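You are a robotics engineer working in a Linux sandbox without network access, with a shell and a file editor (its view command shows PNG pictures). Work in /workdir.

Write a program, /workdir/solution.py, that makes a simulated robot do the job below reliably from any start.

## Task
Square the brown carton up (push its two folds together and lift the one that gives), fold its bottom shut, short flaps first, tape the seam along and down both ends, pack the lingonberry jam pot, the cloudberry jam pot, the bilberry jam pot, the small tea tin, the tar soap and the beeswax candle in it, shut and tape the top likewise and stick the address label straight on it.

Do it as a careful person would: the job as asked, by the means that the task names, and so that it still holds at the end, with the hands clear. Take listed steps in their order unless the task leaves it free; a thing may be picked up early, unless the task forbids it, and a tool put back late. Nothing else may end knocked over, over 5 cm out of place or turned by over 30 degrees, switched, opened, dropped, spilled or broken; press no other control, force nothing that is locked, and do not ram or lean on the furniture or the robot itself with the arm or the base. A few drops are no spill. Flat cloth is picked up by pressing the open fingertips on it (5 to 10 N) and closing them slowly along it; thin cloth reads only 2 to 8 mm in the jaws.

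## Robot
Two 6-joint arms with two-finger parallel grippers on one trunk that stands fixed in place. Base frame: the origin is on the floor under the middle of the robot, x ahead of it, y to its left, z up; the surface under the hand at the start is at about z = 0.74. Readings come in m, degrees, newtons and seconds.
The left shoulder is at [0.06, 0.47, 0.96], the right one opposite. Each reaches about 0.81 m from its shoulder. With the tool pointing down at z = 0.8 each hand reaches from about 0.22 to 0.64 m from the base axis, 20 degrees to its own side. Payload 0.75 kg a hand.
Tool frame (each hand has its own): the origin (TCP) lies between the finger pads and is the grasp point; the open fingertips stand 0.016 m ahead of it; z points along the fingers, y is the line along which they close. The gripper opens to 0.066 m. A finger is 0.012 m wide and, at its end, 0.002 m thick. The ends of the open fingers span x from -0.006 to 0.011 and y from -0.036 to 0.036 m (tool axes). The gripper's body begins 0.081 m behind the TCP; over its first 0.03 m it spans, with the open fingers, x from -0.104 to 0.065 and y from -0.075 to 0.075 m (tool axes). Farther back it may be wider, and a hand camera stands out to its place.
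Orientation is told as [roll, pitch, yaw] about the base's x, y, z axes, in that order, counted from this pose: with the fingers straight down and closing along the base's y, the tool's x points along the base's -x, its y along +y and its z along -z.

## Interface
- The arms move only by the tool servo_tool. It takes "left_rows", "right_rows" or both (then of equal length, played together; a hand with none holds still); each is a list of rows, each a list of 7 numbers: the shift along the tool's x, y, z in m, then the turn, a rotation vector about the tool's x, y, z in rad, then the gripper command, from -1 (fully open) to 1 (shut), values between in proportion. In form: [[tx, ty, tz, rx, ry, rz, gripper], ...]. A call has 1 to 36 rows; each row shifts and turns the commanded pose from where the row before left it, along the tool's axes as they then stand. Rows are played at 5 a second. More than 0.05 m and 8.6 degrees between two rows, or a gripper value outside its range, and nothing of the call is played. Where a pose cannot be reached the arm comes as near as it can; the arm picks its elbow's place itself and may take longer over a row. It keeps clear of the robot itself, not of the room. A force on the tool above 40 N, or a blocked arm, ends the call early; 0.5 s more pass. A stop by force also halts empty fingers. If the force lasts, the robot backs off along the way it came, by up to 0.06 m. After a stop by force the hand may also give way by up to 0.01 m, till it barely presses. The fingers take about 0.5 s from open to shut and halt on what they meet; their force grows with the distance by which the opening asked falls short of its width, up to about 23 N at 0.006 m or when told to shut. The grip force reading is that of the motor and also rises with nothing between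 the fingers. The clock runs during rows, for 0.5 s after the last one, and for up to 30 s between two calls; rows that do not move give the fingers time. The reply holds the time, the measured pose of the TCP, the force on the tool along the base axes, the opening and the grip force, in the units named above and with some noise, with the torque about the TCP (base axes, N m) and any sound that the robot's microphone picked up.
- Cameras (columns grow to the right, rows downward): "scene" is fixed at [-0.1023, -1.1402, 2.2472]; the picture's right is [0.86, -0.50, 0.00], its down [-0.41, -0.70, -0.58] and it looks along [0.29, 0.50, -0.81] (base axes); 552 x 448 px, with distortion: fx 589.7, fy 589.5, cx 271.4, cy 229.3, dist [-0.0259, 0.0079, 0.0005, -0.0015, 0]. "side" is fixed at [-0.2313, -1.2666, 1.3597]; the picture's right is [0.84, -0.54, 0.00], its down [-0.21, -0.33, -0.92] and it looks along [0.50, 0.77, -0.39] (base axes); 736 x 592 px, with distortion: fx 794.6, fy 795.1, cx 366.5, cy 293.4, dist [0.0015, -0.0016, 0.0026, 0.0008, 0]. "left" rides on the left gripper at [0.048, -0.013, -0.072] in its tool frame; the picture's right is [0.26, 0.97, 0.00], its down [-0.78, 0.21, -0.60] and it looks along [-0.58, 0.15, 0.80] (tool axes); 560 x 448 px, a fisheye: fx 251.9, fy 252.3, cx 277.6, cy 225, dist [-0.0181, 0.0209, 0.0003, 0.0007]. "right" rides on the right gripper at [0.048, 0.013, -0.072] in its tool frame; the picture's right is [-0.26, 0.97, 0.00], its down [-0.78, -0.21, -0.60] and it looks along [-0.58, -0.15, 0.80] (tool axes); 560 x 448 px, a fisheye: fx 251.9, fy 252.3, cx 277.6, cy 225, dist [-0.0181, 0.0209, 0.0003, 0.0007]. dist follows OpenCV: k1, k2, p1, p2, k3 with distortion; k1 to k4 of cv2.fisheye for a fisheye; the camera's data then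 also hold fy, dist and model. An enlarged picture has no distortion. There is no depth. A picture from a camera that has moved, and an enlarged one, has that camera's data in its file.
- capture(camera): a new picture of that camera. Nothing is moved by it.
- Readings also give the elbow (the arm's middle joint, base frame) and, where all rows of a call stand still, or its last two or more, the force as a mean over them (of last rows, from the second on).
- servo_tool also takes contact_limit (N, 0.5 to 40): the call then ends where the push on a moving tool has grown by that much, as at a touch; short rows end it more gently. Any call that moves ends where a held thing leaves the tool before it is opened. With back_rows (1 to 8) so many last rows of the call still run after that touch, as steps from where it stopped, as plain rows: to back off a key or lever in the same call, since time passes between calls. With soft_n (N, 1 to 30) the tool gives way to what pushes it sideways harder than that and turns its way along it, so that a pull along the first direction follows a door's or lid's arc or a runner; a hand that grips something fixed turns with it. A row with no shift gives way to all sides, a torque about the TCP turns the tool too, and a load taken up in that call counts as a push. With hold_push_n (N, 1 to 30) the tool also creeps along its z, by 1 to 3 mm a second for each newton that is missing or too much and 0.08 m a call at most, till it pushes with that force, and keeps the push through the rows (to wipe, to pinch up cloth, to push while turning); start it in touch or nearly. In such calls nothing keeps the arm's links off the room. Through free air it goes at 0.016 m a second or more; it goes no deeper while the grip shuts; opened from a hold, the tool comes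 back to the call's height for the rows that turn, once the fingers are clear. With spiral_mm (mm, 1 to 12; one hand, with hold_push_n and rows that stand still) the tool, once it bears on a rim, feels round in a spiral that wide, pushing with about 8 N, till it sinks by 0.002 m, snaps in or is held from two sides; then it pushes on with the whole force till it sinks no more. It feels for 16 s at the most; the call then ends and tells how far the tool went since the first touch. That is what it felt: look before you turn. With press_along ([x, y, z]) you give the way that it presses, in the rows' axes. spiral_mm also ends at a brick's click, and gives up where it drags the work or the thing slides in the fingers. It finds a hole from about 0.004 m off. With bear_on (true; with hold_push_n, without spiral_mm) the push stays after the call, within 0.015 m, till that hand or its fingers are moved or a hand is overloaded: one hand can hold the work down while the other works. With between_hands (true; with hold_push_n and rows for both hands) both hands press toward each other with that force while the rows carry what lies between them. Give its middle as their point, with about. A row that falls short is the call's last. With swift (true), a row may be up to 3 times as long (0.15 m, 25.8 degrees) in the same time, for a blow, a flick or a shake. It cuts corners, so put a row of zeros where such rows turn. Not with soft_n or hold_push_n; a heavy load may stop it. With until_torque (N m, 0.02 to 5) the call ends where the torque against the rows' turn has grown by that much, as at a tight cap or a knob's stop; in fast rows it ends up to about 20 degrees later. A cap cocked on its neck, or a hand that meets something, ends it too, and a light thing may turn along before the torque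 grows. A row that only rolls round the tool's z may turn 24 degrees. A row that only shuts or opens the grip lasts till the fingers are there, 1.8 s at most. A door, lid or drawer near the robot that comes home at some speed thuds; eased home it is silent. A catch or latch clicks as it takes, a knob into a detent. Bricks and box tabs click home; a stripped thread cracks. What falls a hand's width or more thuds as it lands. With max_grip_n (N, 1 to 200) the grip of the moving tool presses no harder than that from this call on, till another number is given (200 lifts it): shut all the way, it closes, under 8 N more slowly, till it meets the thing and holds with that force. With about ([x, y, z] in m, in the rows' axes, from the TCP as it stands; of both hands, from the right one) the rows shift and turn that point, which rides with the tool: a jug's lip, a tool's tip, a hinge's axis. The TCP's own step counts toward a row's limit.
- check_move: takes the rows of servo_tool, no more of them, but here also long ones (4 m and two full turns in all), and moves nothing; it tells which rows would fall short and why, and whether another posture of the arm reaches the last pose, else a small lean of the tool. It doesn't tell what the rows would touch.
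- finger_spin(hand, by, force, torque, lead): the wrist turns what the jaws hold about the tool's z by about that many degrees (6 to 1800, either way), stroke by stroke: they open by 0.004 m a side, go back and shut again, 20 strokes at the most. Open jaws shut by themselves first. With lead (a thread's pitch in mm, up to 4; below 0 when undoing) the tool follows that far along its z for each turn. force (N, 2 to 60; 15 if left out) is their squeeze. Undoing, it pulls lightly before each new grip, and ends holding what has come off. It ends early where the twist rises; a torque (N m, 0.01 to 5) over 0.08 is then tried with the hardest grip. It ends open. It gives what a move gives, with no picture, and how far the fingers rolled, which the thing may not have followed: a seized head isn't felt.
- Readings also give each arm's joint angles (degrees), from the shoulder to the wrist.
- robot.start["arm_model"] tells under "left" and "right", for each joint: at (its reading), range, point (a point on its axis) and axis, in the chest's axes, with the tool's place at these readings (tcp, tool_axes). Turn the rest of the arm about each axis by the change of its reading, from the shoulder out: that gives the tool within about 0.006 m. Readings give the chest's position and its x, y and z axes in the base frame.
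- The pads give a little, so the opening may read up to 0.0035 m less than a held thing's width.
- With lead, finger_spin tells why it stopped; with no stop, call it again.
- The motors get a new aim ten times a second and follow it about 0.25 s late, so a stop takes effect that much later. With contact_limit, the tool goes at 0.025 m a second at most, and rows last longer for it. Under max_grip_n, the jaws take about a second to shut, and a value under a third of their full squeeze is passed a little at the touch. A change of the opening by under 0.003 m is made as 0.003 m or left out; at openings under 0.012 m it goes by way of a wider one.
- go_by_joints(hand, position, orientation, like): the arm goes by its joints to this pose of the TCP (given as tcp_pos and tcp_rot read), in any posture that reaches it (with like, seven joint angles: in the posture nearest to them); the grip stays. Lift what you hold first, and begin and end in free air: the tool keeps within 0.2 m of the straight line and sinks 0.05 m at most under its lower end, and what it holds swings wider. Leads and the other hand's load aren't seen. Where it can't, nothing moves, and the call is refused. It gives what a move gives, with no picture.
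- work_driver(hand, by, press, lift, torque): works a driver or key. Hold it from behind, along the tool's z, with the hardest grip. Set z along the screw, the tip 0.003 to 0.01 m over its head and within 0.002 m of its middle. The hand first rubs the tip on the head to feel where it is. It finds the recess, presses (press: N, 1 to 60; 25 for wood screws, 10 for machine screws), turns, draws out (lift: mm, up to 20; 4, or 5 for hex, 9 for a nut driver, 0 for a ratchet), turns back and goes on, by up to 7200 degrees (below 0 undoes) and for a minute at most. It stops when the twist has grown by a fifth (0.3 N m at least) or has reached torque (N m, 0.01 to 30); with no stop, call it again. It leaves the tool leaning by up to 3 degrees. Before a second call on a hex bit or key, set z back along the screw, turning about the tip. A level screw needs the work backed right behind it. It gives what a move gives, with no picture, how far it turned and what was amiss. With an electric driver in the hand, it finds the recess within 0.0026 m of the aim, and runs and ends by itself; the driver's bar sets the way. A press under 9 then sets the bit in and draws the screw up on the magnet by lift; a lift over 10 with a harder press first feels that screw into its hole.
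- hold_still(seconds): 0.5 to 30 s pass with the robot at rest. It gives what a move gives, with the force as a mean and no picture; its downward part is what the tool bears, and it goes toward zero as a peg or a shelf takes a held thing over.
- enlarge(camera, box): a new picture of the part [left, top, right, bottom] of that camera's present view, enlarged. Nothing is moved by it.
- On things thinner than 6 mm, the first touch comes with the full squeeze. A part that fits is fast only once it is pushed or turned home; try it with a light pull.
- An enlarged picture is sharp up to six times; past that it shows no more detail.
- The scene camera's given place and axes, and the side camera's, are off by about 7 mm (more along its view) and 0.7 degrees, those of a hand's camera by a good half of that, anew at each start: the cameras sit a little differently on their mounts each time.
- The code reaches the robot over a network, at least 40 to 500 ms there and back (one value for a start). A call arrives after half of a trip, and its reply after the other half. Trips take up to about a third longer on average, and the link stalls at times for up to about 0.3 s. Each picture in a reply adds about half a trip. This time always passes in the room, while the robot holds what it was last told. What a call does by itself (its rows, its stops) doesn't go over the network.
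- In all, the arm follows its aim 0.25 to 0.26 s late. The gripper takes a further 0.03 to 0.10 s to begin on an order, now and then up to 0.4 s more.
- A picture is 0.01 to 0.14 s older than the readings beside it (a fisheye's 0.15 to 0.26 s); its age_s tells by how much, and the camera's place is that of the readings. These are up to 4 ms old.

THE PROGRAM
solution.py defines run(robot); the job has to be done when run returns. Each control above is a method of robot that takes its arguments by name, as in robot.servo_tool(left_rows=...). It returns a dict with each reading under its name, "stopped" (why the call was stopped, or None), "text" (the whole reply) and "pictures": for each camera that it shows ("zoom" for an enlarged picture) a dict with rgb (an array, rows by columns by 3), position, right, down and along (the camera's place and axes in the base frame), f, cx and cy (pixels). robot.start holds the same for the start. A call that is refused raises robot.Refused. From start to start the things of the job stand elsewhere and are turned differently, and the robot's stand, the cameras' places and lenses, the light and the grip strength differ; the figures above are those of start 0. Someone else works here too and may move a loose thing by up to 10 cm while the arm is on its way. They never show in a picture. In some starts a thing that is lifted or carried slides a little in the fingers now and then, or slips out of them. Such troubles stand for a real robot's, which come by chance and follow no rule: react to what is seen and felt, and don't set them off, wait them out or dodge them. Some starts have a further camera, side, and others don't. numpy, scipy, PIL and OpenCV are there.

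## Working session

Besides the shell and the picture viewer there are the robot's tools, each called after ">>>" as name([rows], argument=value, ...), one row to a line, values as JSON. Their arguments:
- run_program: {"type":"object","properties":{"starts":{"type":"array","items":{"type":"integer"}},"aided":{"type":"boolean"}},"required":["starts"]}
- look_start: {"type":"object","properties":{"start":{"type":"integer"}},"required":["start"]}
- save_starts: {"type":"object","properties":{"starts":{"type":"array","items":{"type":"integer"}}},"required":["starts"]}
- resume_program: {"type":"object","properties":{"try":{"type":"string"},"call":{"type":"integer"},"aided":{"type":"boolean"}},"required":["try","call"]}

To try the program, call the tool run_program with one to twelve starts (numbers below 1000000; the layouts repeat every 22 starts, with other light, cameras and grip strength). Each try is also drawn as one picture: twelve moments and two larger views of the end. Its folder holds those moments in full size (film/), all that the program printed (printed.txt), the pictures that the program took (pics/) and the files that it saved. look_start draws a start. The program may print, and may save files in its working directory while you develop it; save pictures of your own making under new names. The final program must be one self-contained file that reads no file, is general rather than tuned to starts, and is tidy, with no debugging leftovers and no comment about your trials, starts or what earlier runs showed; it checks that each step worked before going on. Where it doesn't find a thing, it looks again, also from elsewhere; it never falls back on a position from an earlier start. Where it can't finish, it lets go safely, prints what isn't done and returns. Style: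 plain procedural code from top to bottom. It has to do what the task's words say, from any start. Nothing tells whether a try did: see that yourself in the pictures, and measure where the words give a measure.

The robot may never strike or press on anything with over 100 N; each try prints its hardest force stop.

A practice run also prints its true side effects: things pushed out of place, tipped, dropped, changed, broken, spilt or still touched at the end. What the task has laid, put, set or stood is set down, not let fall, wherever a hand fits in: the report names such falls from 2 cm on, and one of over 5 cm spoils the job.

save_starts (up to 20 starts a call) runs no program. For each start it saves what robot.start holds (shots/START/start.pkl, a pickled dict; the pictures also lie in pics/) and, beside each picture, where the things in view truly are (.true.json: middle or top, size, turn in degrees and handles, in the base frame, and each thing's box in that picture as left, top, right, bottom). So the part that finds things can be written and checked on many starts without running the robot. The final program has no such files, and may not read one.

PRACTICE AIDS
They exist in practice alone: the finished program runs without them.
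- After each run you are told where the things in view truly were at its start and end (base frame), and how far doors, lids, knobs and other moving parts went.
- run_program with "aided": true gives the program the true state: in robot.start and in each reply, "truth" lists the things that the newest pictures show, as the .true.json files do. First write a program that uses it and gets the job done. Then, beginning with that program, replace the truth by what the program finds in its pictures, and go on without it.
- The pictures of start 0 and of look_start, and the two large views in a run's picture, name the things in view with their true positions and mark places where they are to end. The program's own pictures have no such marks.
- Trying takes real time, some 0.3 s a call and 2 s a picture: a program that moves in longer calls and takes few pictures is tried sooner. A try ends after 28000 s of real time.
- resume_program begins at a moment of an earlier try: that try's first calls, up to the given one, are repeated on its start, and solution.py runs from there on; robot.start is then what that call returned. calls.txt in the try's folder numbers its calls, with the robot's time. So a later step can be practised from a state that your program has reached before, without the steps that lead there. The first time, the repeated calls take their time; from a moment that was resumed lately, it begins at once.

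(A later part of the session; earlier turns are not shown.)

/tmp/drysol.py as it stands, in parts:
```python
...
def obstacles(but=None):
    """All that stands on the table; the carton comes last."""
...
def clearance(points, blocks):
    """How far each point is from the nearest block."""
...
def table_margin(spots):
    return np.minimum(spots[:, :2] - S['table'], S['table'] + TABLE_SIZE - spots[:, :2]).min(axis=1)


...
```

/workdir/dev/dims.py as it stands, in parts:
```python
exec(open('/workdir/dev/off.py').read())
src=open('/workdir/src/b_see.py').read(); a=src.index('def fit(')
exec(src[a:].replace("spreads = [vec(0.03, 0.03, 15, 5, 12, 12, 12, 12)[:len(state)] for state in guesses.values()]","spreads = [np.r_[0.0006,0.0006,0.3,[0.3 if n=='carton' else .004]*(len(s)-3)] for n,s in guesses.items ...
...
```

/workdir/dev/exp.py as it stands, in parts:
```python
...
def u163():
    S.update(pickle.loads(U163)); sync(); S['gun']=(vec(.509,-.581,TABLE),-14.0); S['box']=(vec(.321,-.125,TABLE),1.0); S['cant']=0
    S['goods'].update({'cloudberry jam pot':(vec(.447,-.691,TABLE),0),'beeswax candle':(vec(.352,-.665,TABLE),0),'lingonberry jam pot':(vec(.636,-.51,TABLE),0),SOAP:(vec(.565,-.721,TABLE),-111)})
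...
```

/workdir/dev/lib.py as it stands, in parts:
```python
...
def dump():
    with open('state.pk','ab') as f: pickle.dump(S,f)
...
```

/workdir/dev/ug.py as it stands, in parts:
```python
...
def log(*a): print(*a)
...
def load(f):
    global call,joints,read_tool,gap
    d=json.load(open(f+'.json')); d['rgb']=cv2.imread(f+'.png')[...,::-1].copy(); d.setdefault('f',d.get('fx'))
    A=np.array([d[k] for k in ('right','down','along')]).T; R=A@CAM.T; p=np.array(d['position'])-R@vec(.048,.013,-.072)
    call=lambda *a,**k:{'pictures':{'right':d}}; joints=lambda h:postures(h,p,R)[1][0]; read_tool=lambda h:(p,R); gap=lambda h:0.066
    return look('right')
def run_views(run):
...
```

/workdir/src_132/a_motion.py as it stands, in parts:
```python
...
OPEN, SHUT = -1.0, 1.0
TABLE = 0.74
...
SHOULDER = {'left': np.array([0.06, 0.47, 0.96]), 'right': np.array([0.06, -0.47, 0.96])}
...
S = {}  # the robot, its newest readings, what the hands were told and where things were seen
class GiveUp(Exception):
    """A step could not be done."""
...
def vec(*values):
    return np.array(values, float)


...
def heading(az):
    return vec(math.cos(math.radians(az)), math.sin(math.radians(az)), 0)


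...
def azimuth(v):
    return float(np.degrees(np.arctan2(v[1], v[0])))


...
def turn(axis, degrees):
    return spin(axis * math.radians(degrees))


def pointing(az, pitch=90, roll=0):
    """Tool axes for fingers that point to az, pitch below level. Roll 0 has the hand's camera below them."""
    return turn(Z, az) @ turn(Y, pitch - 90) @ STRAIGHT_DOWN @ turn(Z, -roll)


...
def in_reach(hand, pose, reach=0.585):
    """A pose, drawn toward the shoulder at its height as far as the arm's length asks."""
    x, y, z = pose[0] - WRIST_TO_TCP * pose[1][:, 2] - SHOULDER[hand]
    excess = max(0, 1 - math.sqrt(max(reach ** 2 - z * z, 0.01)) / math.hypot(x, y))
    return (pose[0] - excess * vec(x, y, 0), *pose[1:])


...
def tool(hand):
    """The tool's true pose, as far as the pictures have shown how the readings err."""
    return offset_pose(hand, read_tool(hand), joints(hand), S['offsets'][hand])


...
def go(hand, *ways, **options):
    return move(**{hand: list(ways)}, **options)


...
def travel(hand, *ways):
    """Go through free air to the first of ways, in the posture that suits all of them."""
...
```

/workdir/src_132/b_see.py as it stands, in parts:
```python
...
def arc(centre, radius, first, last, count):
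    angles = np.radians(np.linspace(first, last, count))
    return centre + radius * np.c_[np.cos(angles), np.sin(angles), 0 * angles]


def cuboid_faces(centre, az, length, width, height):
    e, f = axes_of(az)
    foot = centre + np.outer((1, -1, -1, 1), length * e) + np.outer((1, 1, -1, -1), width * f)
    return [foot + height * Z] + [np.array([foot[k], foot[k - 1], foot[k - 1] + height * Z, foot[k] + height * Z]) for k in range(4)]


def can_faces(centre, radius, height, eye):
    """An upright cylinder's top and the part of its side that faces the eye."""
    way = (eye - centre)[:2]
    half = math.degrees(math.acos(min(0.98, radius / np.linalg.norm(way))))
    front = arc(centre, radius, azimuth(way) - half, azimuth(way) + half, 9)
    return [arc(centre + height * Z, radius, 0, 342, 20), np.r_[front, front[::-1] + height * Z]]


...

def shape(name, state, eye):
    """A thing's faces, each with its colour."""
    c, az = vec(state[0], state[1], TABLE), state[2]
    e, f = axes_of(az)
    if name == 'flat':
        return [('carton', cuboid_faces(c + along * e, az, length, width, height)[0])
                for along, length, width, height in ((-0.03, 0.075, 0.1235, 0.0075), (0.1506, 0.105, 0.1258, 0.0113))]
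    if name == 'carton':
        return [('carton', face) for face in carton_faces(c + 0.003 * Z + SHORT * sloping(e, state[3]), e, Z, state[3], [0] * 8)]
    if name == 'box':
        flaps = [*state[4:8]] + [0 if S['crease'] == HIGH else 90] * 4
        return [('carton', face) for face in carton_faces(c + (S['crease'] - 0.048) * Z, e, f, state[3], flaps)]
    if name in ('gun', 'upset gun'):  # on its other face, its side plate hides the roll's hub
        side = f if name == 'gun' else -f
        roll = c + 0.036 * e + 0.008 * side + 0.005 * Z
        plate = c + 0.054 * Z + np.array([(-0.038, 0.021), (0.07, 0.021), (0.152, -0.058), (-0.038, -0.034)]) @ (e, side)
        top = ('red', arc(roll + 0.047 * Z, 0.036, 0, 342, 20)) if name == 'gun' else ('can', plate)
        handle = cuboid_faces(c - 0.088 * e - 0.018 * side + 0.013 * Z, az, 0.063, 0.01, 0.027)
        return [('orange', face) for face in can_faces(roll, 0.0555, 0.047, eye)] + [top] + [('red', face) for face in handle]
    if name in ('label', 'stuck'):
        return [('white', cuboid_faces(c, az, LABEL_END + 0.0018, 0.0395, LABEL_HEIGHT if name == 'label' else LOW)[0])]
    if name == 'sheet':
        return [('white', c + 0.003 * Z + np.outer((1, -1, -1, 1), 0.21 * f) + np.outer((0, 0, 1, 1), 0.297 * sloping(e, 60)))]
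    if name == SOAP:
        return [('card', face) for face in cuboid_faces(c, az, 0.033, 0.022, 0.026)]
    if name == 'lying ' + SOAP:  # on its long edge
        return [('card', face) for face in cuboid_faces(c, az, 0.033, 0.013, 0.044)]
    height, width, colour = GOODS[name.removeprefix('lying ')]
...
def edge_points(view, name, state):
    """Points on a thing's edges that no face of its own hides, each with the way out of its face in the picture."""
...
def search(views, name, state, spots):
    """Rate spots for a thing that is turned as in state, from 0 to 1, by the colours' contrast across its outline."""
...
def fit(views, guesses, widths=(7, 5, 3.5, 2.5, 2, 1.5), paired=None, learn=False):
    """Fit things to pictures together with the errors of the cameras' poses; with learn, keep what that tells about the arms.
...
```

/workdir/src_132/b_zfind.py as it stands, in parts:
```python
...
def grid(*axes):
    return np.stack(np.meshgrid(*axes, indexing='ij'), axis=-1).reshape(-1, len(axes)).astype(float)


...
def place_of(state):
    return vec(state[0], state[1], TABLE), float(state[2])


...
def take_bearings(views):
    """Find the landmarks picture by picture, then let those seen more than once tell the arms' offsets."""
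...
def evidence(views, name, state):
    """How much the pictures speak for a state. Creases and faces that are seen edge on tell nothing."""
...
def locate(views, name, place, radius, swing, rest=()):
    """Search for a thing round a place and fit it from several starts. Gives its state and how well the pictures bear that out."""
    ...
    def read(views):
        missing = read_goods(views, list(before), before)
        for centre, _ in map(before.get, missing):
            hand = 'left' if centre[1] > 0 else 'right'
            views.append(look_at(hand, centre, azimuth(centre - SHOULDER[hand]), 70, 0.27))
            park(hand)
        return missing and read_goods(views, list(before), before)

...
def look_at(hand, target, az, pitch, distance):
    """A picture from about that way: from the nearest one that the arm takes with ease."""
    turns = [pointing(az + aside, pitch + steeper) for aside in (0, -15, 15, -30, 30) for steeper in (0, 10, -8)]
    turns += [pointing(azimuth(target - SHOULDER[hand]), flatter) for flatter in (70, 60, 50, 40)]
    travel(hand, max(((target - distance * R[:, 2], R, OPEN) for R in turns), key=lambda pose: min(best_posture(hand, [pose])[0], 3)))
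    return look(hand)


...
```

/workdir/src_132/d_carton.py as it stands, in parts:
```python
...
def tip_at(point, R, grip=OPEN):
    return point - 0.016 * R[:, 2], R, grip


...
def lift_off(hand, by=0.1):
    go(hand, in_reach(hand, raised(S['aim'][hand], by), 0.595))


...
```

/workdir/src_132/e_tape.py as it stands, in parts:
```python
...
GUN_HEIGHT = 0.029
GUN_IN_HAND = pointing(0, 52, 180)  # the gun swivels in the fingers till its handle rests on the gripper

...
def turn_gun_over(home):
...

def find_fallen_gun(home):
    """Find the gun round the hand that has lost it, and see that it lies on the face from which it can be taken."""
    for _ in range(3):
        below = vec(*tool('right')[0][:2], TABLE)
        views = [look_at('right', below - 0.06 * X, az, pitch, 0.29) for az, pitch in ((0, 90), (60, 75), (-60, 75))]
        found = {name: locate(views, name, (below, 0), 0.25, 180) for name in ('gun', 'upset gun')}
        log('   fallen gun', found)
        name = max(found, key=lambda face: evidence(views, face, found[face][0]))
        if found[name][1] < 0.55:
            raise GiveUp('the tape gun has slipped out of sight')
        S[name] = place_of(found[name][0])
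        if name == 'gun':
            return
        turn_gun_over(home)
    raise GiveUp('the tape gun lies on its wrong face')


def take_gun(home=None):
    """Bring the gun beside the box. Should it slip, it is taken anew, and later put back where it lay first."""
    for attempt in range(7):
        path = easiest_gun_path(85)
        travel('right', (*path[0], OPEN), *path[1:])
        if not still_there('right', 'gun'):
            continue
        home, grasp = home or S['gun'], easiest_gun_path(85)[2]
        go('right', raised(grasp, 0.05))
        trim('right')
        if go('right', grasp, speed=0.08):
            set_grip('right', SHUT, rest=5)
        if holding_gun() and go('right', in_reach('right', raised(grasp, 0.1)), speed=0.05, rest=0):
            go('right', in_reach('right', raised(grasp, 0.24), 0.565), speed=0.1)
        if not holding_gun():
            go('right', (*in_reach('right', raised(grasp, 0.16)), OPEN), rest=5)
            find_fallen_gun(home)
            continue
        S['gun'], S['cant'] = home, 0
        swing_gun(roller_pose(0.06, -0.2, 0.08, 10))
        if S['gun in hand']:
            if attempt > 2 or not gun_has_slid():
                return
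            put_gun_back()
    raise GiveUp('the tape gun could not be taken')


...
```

View /tmp/m.png

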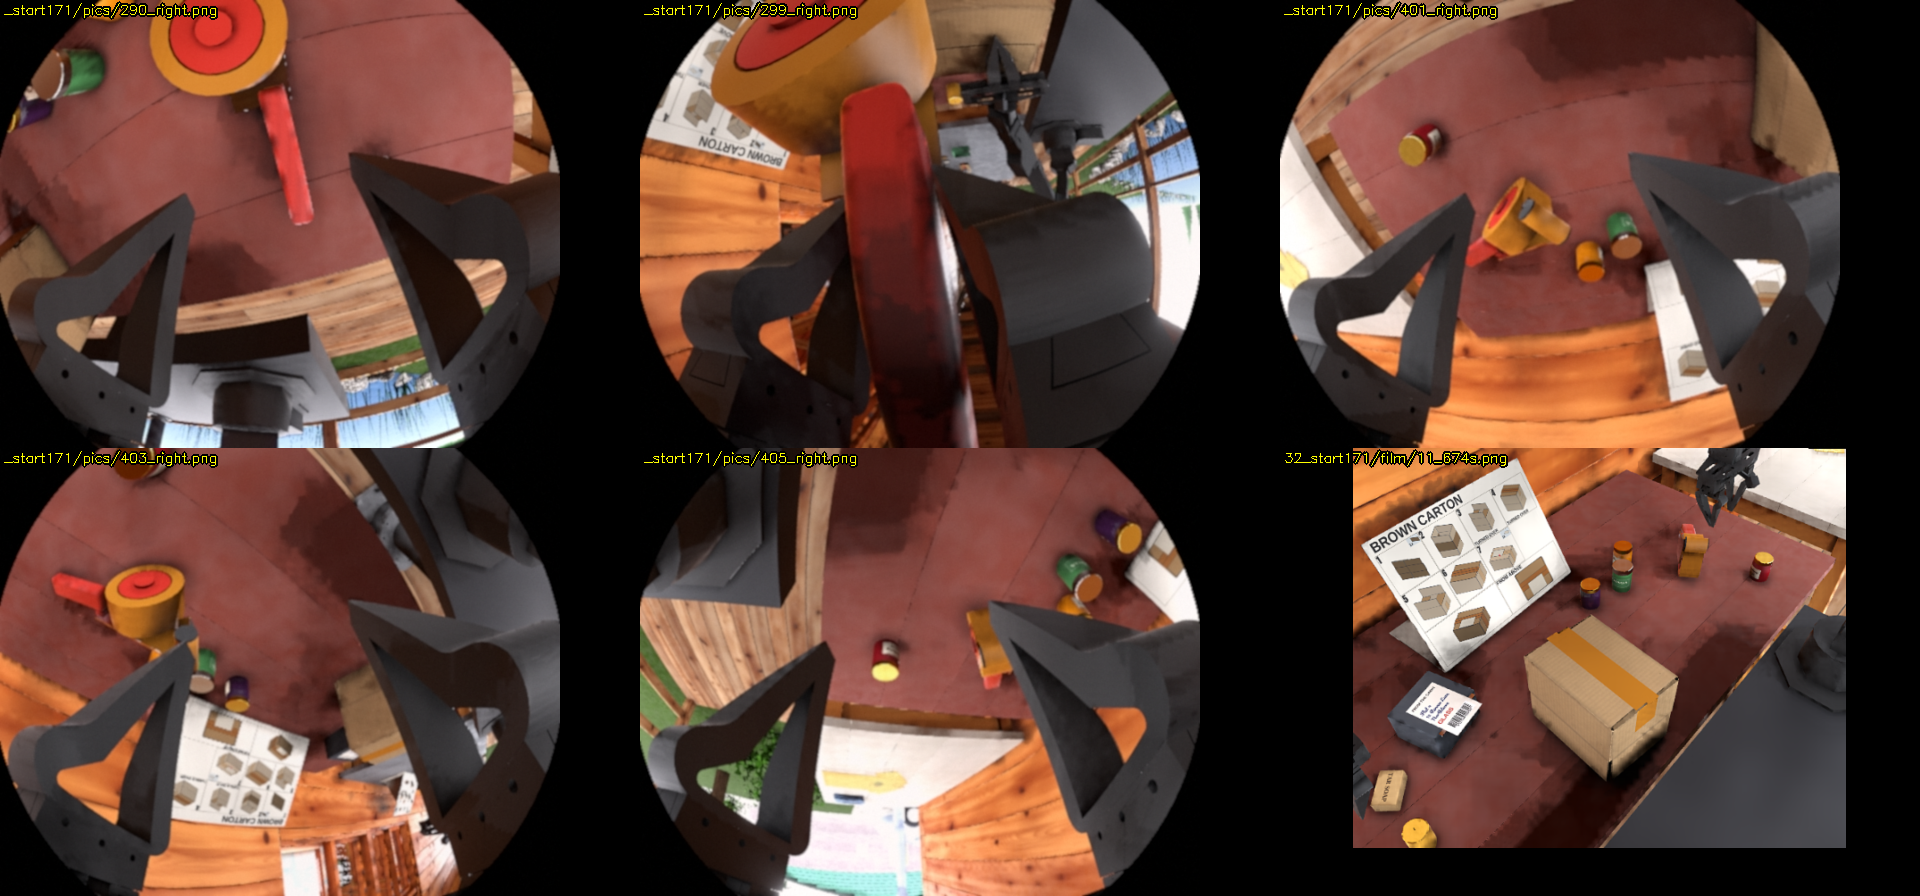

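```bash
cd /workdir && python3 - <<'E'
exec(open('/workdir/dev/ed.py').read())
import re
s=open('src/b_see.py').read()
a=s.index("    if name in ('gun', 'upset gun'):"); b=s.index("    if name in ('label', 'stuck'):")
s=s[:a]+"    if name in GUN_RESTS:\n        return gun_faces(c, az, *GUN_RESTS[name], eye)\n"+s[b:]
s=s.replace('''def shape(name, state, eye):''','''def gun_faces(c, az, roll, pitch, height, eye):
    """The gun's roll and handle, and its hub or its side plate, whichever faces the eye; each with its colour."""
    middle, T = c + height * Z, turn(Z, az) @ turn(Y, -pitch) @ turn(X, roll)
    front = 'red', arc(vec(0.036, 0.008, 0.023), 0.036, 0, 342, 20)
    if (eye - middle) @ T[:, 2] < 0:
        T[:, 2] *= -1
        front = 'can', np.c_[(-0.038, 0.07, 0.152, -0.038), (0.021, 0.021, -0.058, -0.034), [0.027] * 4]
    tape = [('orange', face) for face in can_faces(vec(0.036, 0.008, -0.024), 0.0555, 0.047, (eye - middle) @ T)]
    handle = [('red', face) for face in cuboid_faces(vec(-0.088, -0.018, -0.016), 0, 0.063, 0.01, 0.027)]
    return [(colour, middle + face @ T.T) for colour, face in (*tape, front, *handle)]


def shape(name, state, eye):''')
open('src/b_see.py','w').write(s)
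s=open('src/e_tape.py').read()
a=s.index("def find_fallen_gun"); b=s.index("def take_gun")
s=s[:a]+'''def tip_gun_over(name):
    """Push a gun that stands on its edge onto its side plate, or the other way if there is more room."""
    c, az = S[name]
    roll, plate = c + 0.036 * heading(az), heading(az + GUN_RESTS[name][0])
    beds = [(way, roll + grid((-0.06, 0, 0.06), [0.09]) @ (heading(az), way)) for way in (plate, -plate)]
    way, _ = max(beds, key=lambda bed: min(*clearance(bed[1], obstacles()[2:]), table_margin(bed[1])[1], 0.05))
    R = pointing(azimuth(roll - SHOULDER['right']), 78)
    path = [tip_at(roll + s * way + up * Z, R, SHUT) for s, up in ((-0.065, 0.2), (-0.065, 0.09), (0.025, 0.098))]
    travel('right', in_reach('right', path[0]), *path[1:])
    go('right', *path[1:], speed=0.04)
    lift_off('right', 0.15)


def see_fallen_gun():
    """Look for the gun round the hand, from several sides. Tells how it rests."""
    below, views = vec(*tool('right')[0][:2], TABLE), []
    for ways in ((0, 75, -75), (-135, 40, 135)):
        views += [look_at('right', below + 0.06 * heading(az), az, 80, 0.32) for az in ways]
        found = {name: locate(views, name, (below, 0), 0.25, 180) for name in GUN_RESTS}
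        log('   fallen gun', {k: (v[0], round(float(v[1]), 2), round(evidence(views, k, v[0]))) for k, v in found.items()})
        name = max(found, key=lambda rest: evidence(views, rest, found[rest][0]))
        if found[name][1] > 0.5:
            S[name] = place_of(found[name][0])
            return name
    raise GiveUp('the tape gun has slipped out of sight')


def find_fallen_gun(home):
    """See that a gun that has slipped from the hand lies on the face from which it can be taken."""
    for _ in range(5):
        name = see_fallen_gun()
        if name == 'gun':
            return
        if name == 'upset gun':
            turn_gun_over(home)
        else:
            tip_gun_over(name)
    raise GiveUp('the tape gun cannot be laid on its side plate')


'''+s[b:]
s=s.replace('''GUN_IN_HAND =''','''GUN_RESTS = {  # how it can lie on the table: its roll, its pitch and the height of its middle
    'gun': (0, 0, GUN_HEIGHT), 'upset gun': (180, 0, 0.027), 'gun on its back': (-90, 22, 0.049), 'gun on its belly': (90, 7, 0.045)}
GUN_IN_HAND =''',1)
open('src/e_tape.py','w').write(s)
E
cat > /tmp/u3.py <<'E'
exec(open('/workdir/dev/ug.py').read())
import time
def rep(tag,vs,c):
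    for name in GUN_RESTS:
        st,su=locate(vs,name,(vec(*c,TABLE),0),.25,180); print(tag,name,st,round(su,2),round(evidence(vs,name,st),1))
vs,fs=run_views('132_start171'); print(take_bearings(vs))
pickle.dump({k:S[k] for k in ('offsets','doubt','tone')},open('/tmp/u171.pk','wb'))
rep('flat',vs[:3],(.45,-.6))
v=[load(f) for f in fs[-3:]]; rep('edge',v,(.45,-.6))
st,su=fit(v,{'gun on its back':vec(.505,-.664,123)})['gun on its back']; print('from truth',st,su,evidence(v,'gun on its back',st),search(v,'gun on its back',st,vec(*st[:2],TABLE)[None]))
I=[]
for w in v:
    im=cv2.resize(w['rgb'][...,::-1],None,fx=1,fy=1)
    for p in edge_points(w,'gun on its back',st)['uv']: cv2.circle(im,tuple(p.round().astype(int)),1,(0,255,0),-1)
    I.append(im[:300])
cv2.imwrite('/tmp/m.png',np.hstack(I))
S.update(pickle.load(open('/tmp/u163.pk','rb')))
rep('upset',[load(f'/workdir/runs/125_start163/pics/{n}_right') for n in (408,410,412)],(.43,-.53))
E
python3 /tmp/u3.py; ls runs/116_start127/state_* | tr '\n' ' '; grep -n -A4 "^def tip_at" src/d_carton.py
```

```text
{'flat': array([   0.41 ,   -0.238, -103.703]), 'gun': array([ 0.483, -0.639, -6.427]), 'label': array([ 0.57 ,  0.065, 14.191]), 'beeswax candle': array([0.434, 0.239, 0.   ])}
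flat gun [ 0.483 -0.639 -6.458] 0.88 36.4
flat upset gun [  0.309  -0.619 173.176] 0.49 -14.9
flat gun on its back [ 0.481 -0.649 -2.017] 0.46 1.3
flat gun on its belly [ 0.481 -0.648 -1.766] 0.5 4.5
edge gun [ 0.523 -0.662 99.11 ] 0.44 0.7
edge upset gun [  0.532  -0.672 120.063] 0.38 -8.3
edge gun on its back [  0.499  -0.665 122.471] 0.76 36.6
edge gun on its belly [  0.506  -0.656 132.064] 0.49 9.9
from truth [  0.499  -0.665 122.575] 0.764808412220978 36.412771263786944 [0.615]
upset gun [ 0.266 -0.539 14.109] 0.68 6.9
upset upset gun [  0.314  -0.556 127.336] 0.8 34.1
upset gun on its back [  0.435  -0.701 -37.97 ] 0.4 -9.4
upset gun on its belly [  0.324  -0.563 114.584] 0.44 -8.3
runs/116_start127/state_135.pk runs/116_start127/state_229.pk runs/116_start127/state_243.pk runs/116_start127/state_29.pk runs/116_start127/state_292.pk runs/116_start127/state_382.pk runs/116_start127/state_411.pk runs/116_start127/state_552.pk runs/116_start127/state_628.pk runs/116_start127/state_717.pk runs/116_start127/state_753.pk 9:def tip_at(point, R, grip=OPEN):
10-    return point - 0.016 * R[:, 2], R, grip
11-
12-
13-def tip(hand):
```

View /tmp/m.png

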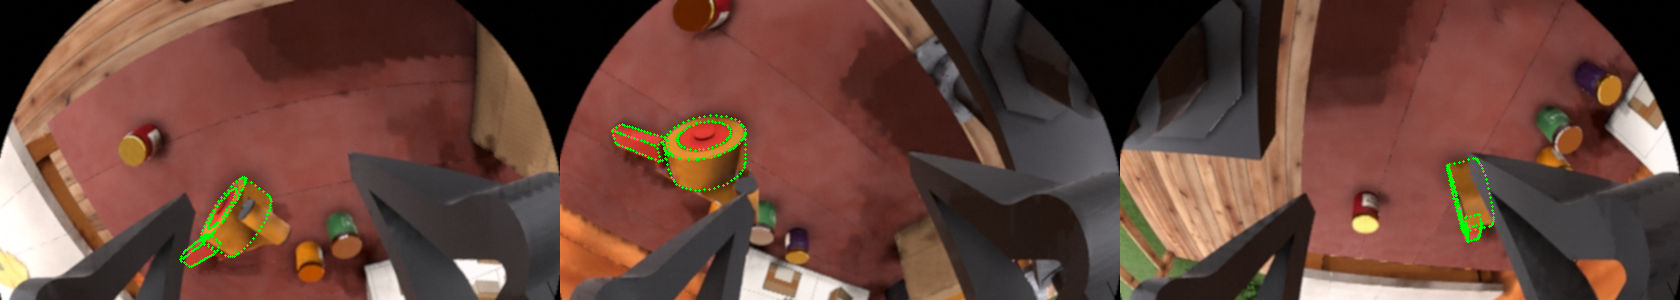

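```bash
cd /workdir && ls && cat dev/exp.py | head -150 && diff <(cat src_132/*.py) <(cat src/*.py) | head -400
```

```text
__pycache__
dev
final_125.py
final_132.py
pics
runs
shots
solution.py
src
src_085
src_086
src_091
src_092
src_094
src_095
src_098
src_113
src_115
src_116
src_124
src_125
src_132
start0
v

def zoom():
    call('enlarge', camera='right', box=[250, 60, 470, 236])
    T=DEV.get('last',{}); log('   flap', {k:round(t['now']) for k,t in T.items() if 'top flap' in k and 'now' in t}, T.get('inside',{}).get('top'))
def exp(cuts):
    S['box']=(vec(.373,-.11,TABLE),-5.836)
    steps = [(0, 0.06), (0, 0.015)] + [(a, np.interp(a, [30, 60], [-0.013, -0.007])) for a in range(0, 101, 10)]
    steps += [(80, 0.005), (60, 0.02), (55, 0.12)]
    path = [far_flap_pose(*short_crease(LOW, 1), *step) for step in steps]
    zoom()
    for a,b in zip(cuts,cuts[1:]):
        go('right', *path[a:b], speed=0.04 if a<13 else 0.08); log('  step',steps[b-1]); zoom()
def shot(tag):
    call('capture', camera='right'); snap(tool('right')[0]-0.05*Z,0.4,('scene',)); t=DEV['last'].get('red tape gun')
    log('  SHOT',tag, t and (t['tilt'],t['centre'],t['handles']), tool('right')[0].round(3), gap('right'), S['now']['right_gripper_force'])
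def exp2():
    shot('as is')
    for n in (19,16,13,10):
        go('right', S['aim']['right'], rest=6, max_grip_n=n); shot(n)
    go('right', S['aim']['right'], rest=4, max_grip_n=200); shot('full')
def exp3():
    S['gun in hand']=True; S['cant']=0
    swing_gun(roller_pose(0.06, -0.2, 0.08, 10)); shot('swung')
    put_gun_back(); shot('put back')
    take_gun(); shot('taken')
    swing_gun(roller_pose(0.06, -0.2, 0.08, 10)); shot('swung')
def flaps_now(tag):
    snap(S['box'][0]+LOW*Z,0.3,('scene',)); T=DEV.get('last',{}); log('  FLAPS',tag, {k:round(t['now']) for k,t in T.items() if 'top flap' in k and 'now' in t})
def exp4():
    S['box']=(vec(.373,-.11,TABLE),-5.836)
    for end in (1,-1):
        steps = [(0, 0.06), (0, 0.015)] + [(a, np.interp(a, [30, 60], [-0.013, -0.007])) for a in np.linspace(0, 90 if end > 0 else 95, 11)]
        steps += [(80, 0.005), (60, 0.02), (55, 0.12)]
        path = [(far_flap_pose if end > 0 else near_flap_pose)(*short_crease(LOW, end), *step) for step in steps]
        if end<0: travel('right', *path); go('right', path[1])
        go('right', *path[2:-3], speed=0.04); flaps_now('down')
        go('right', *path[-3:], speed=0.08); flaps_now('up')
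def exp5():
    S['box']=(vec(.373,-.11,TABLE),-5.836)
    P=lambda *s: far_flap_pose(*short_crease(LOW, 1), *s)
    S['aim']['right']=P(100,-0.007)[:2]; S['told']['right']=as_read('right',S['aim']['right'],joints('right'))
    zoom(); flaps_now('start')
    for s in ((80,0.005),(60,0.02),(57,0.045)):
        go('right',P(*s),speed=0.08); zoom(); flaps_now(s)
def exp6(*lasts):
    S['box']=(vec(.373,-.11,TABLE),-5.836)
    P=lambda *s: far_flap_pose(*short_crease(LOW, 1), *s)
    S['aim']['right']=P(0,0.015)[:2]; S['told']['right']=as_read('right',S['aim']['right'],joints('right'))
    for k,last in enumerate(lasts):
        steps=[(a, np.interp(a, [30, 60], [-0.013, -0.007])) for a in np.linspace(0, last, 11) if k==0 or a>55]
        go('right',*[P(*s) for s in steps],speed=0.04); flaps_now(('down',last))
        go('right',P(80,0.005),P(60,0.02),P(57,0.05),speed=0.08); flaps_now('up'); log('  box z',DEV['T']['right wall']['centre'][2])
        if DEV['T']['right wall']['centre'][2]>0.795: break
def exp7(*lifts):
    S['box']=(vec(.373,-.11,TABLE),-5.836)
    P=lambda *s: far_flap_pose(*short_crease(LOW, 1), *s)
    S['aim']['right']=P(0,0.015)[:2]; S['told']['right']=as_read('right',S['aim']['right'],joints('right'))
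    for k,lift in enumerate(lifts):
        go('right',P(0,0.015))
        go('right',P(0,lift),speed=0.04)
        if k in (0,3,6): call('enlarge', camera='right', box=[280, 170, 390, 258])
        go('right',*[P(a,lift) for a in (10,20,30,40)],speed=0.04); flaps_now(('down',lift))
        go('right',P(30,0.01),P(10,0.04),speed=0.08); flaps_now('up'); log('  box',DEV['T']['right wall']['centre'])
        if DEV['T']['right wall']['centre'][2]>0.795: break
def exp8(*lifts):
    S['box']=(vec(.373,-.11,TABLE),-5.836)
    P=lambda *s: far_flap_pose(*short_crease(LOW, 1), *s)
    S['aim']['right']=P(0,0.015)[:2]; S['told']['right']=as_read('right',S['aim']['right'],joints('right'))
    for k,lift in enumerate(lifts):
        go('right',P(0,0.015))
        go('right',*[P(a,np.interp(a,[30,60],[lift,-0.007])) for a in (0,10,20,30,40,50,60,70)],speed=0.04); flaps_now(('down',lift))
        go('right',P(60,0.02),P(55,0.06),speed=0.08); flaps_now('up'); log('  box',DEV['T']['right wall']['centre'])
        if DEV['T']['right wall']['centre'][2]>0.795: break
        c,az=S['box']; e=heading(az)
        path=[tip_at(c+a*e+(LOW+up)*Z, pointing(az+90), SHUT) for a,up in ((0.02,0.14),(0.02,0.015),(0.07,0.02),(0.1,0.055),(0.14,0.05),(0.06,0.06),(0.06,0.14))]
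        travel('right',*path); go('right',*path[1:],speed=0.1); flaps_now('reset')
        find_box(['right'],far=0)
        travel('right',P(0,0.06),P(0,0),P(50,0),P(100,0))
def exp9(kind):
    S['box']=(vec(.373,-.11,TABLE),-5.836); e,f=axes_of(-5.836)
    P=lambda *s: far_flap_pose(*short_crease(LOW, 1), *s)
    S['aim']['right']=P(100,-0.007)[:2]; S['told']['right']=as_read('right',S['aim']['right'],joints('right'))
    def tell(tag): flaps_now(tag); log('  box',DEV['T']['right wall']['centre'])
    tell('start')
    if kind=='draw':
        for d in (0.015,0.03):
            go('right',(P(100,-0.007)[0]-d*e,P(100,0)[1]),speed=0.04); tell(d)
    if kind=='pitch':
        tip=P(100,-0.007)[0]+P(100,0)[1]@LOWER_TIP
        for a,pitch in ((90,55),(80,45),(70,36),(60,30)):
            tip=P(a,-0.002)[0]+P(a,0)[1]@LOWER_TIP; R=pointing(-5.836,pitch,90)
            go('right',(tip-R@LOWER_TIP,R),speed=0.04); tell(a)
    shift('right',0.04*Z,speed=0.06); tell('up')
def exp10():
    S['box']=(vec(.373,-.11,TABLE),-5.836); e,f=axes_of(-5.836)
    P=lambda *s: far_flap_pose(*short_crease(LOW, 1), *s)
    S['aim']['right']=P(100,-0.007)[:2]; S['told']['right']=as_read('right',S['aim']['right'],joints('right'))
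    def tell(tag): flaps_now(tag); log('  box',DEV['T']['right wall']['centre'])
    p,R,_=P(100,-0.007)
    go('right',*[(p-b*R[:,2]-0.3*b*e,R) for b in (0.035,0.07)],P(55,0.12),speed=0.08); tell('up')
def x_slide(side, lean, ups):
    e=heading(S['box'][1]); p,R=S['aim']['right']; z0=(p+R@GUN_IN_HAND.T@(GUN_ROLLER-GUN_GRIP))[2]-S['box'][0][2]-S['crease']-0.002
    for u in ups:
        go('right',(p+(u-z0)*Z,R),speed=0.03); h=S['heard']; n=ripped()
        log('   SLIDE',round(u*1000),(roller_place()*1000).round(),h)
        if n: peek_roller()
        trim('right',free=e,gain=0.6)
    peek_roller()
def x_tape():
    mode=int(abs(S['robot'].start['right_force'][0])*10+abs(S['robot'].start['left_force'][1])*10+0.5)%2; log('MODE',mode)
    height, f = S['crease'], heading(S['box'][1] + 90); e=heading(S['box'][1])
    take_gun()
    lean = next(a for a in range(8, 60) if postures('right', *roller_pose(LONG + 0.02, 0, -0.02, a))[0] < 0.563)
    go('right', roller_pose(LONG + 0.02, -0.04, 0.07, lean + 8))
    settle_gun(roller_pose(LONG + 0.036, 0.008, 0.04, lean + 6), times=1, speed=0.1)
    for far,up in ([(0,-.044),(.032,-.044),(0,-.034),(.032,-.034),(0,-.02),(.032,-.02)] if mode else [(0,-.012),(.032,-.012),(0,-.02),(.032,-.02)]):
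        ok=press_on_wall(1,0.008+far,up,lean,5); log('wall',1,ok,far,up)
        if ok: break
    peek_roller()
    x_slide(1,lean,np.arange(up+.004,0.0041,.004) if mode else np.r_[np.arange(up-.004,-.0481,-.004),np.arange(-.04,0.0041,.008)])
    wall, across, _ = roller_place()
    go('right', roller_pose(wall + 0.012, across, 0.004, 15), roller_pose(wall + 0.006, across, 0.034, 12), speed=0.04, rate=15)
    find_seam(0.082, across + 0.005, 4)
    peek_roller()
    roll_along(0.028, 4)
    move_hold(height, -0.04, -0.052)
    roll_along(-0.07, 3)
    level=roller_place()[2]
    for k in range(12):
        press_down('right', 3, -0.006 * e, speed=0.04); h=S['heard']; n=ripped(); a=roller_place()
        log('   END',(a*1000).round(),h)
        if n: peek_roller()
        if a[2]<level-0.012: break
        trim('right', free=e, gain=0.4)
    peek_roller()
    along, across, _ = roller_place()
    let_up('right', 0.055)
    move_hold(height, -0.015, 0.005)
    go('right', roller_pose(-0.13, across, 0.04, 10), speed=0.05)
    S['cant'] = -8
    settle_gun(roller_pose(-LONG - 0.036, across + 0.012, 0.03, 61), times=1)
    for far,up in ([(0,0),(.032,0),(0,-.012),(.032,-.012)] if mode else [(0,-.03),(.032,-.03),(0,-.02),(.032,-.02),(0,-.012),(.032,-.012)]):
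        ok=press_on_wall(-1,across+0.012+far,up,61,5); log('wall',-1,ok,far,up)
        if ok: break
    peek_roller()
    x_slide(-1,61,np.arange(up-.004,-.0321,-.004) if mode else np.r_[np.arange(up+.004,0.0041,.004),-.005,-.015])
    cut_tape()
    let_up('left', 0.08)
    shift('left', 0.05 * Z + 0.1 * f)
    go('right', roller_pose(-0.05, -0.2, 0.07, 10))
469a470,481
> def gun_faces(c, az, roll, pitch, height, eye):
>     """The gun's roll and handle, and its hub or its side plate, whichever faces the eye; each with its colour."""
>     middle, T = c + height * Z, turn(Z, az) @ turn(Y, -pitch) @ turn(X, roll)
>     front = 'red', arc(vec(0.036, 0.008, 0.023), 0.036, 0, 342, 20)
>     if (eye - middle) @ T[:, 2] < 0:
>         T[:, 2] *= -1
>         front = 'can', np.c_[(-0.038, 0.07, 0.152, -0.038), (0.021, 0.021, -0.058, -0.034), [0.027] * 4]
>     tape = [('orange', face) for face in can_faces(vec(0.036, 0.008, -0.024), 0.0555, 0.047, (eye - middle) @ T)]
>     handle = [('red', face) for face in cuboid_faces(vec(-0.088, -0.018, -0.016), 0, 0.063, 0.01, 0.027)]
>     return [(colour, middle + face @ T.T) for colour, face in (*tape, front, *handle)]
> 
> 
482,488c494,495
<     if name in ('gun', 'upset gun'):  # on its other face, its side plate hides the roll's hub
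<         side = f if name == 'gun' else -f
<         roll = c + 0.036 * e + 0.008 * side + 0.005 * Z
<         plate = c + 0.054 * Z + np.array([(-0.038, 0.021), (0.07, 0.021), (0.152, -0.058), (-0.038, -0.034)]) @ (e, side)
<         top = ('red', arc(roll + 0.047 * Z, 0.036, 0, 342, 20)) if name == 'gun' else ('can', plate)
<         handle = cuboid_faces(c - 0.088 * e - 0.018 * side + 0.013 * Z, az, 0.063, 0.01, 0.027)
<         return [('orange', face) for face in can_faces(roll, 0.0555, 0.047, eye)] + [top] + [('red', face) for face in handle]
---
>     if name in GUN_RESTS:
>         return gun_faces(c, az, *GUN_RESTS[name], eye)
1918a1926,1927
> GUN_RESTS = {  # how it can lie on the table: its roll, its pitch and the height of its middle
>     'gun': (0, 0, GUN_HEIGHT), 'upset gun': (180, 0, 0.027), 'gun on its back': (-90, 22, 0.049), 'gun on its belly': (90, 7, 0.045)}
1975a1985,2011
> def tip_gun_over(name):
>     """Push a gun that stands on its edge onto its side plate, or the other way if there is more room."""
>     c, az = S[name]
>     roll, plate = c + 0.036 * heading(az), heading(az + GUN_RESTS[name][0])
>     beds = [(way, roll + grid((-0.06, 0, 0.06), [0.09]) @ (heading(az), way)) for way in (plate, -plate)]
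>     way, _ = max(beds, key=lambda bed: min(*clearance(bed[1], obstacles()[2:]), table_margin(bed[1])[1], 0.05))
>     R = pointing(azimuth(roll - SHOULDER['right']), 78)
>     path = [tip_at(roll + s * way + up * Z, R, SHUT) for s, up in ((-0.065, 0.2), (-0.065, 0.09), (0.025, 0.098))]
>     travel('right', in_reach('right', path[0]), *path[1:])
>     go('right', *path[1:], speed=0.04)
>     lift_off('right', 0.15)
> 
> 
> def see_fallen_gun():
>     """Look for the gun round the hand, from several sides. Tells how it rests."""
>     below, views = vec(*tool('right')[0][:2], TABLE), []
>     for ways in ((0, 75, -75), (-135, 40, 135)):
>         views += [look_at('right', below + 0.06 * heading(az), az, 80, 0.32) for az in ways]
>         found = {name: locate(views, name, (below, 0), 0.25, 180) for name in GUN_RESTS}
>         log('   fallen gun', {k: (v[0], round(float(v[1]), 2), round(evidence(views, k, v[0]))) for k, v in found.items()})
>         name = max(found, key=lambda rest: evidence(views, rest, found[rest][0]))
>         if found[name][1] > 0.5:
>             S[name] = place_of(found[name][0])
>             return name
>     raise GiveUp('the tape gun has slipped out of sight')
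> 
> 
1977,1986c2013,2015
<     """Find the gun round the hand that has lost it, and see that it lies on the face from which it can be taken."""
<     for _ in range(3):
<         below = vec(*tool('right')[0][:2], TABLE)
<         views = [look_at('right', below - 0.06 * X, az, pitch, 0.29) for az, pitch in ((0, 90), (60, 75), (-60, 75))]
<         found = {name: locate(views, name, (below, 0), 0.25, 180) for name in ('gun', 'upset gun')}
<         log('   fallen gun', found)
<         name = max(found, key=lambda face: evidence(views, face, found[face][0]))
<         if found[name][1] < 0.55:
<             raise GiveUp('the tape gun has slipped out of sight')
<         S[name] = place_of(found[name][0])
---
>     """See that a gun that has slipped from the hand lies on the face from which it can be taken."""
>     for _ in range(5):
>         name = see_fallen_gun()
1989,1990c2018,2022
<         turn_gun_over(home)
<     raise GiveUp('the tape gun lies on its wrong face')
---
>         if name == 'upset gun':
>             turn_gun_over(home)
>         else:
>             tip_gun_over(name)
>     raise GiveUp('the tape gun cannot be laid on its side plate')
```

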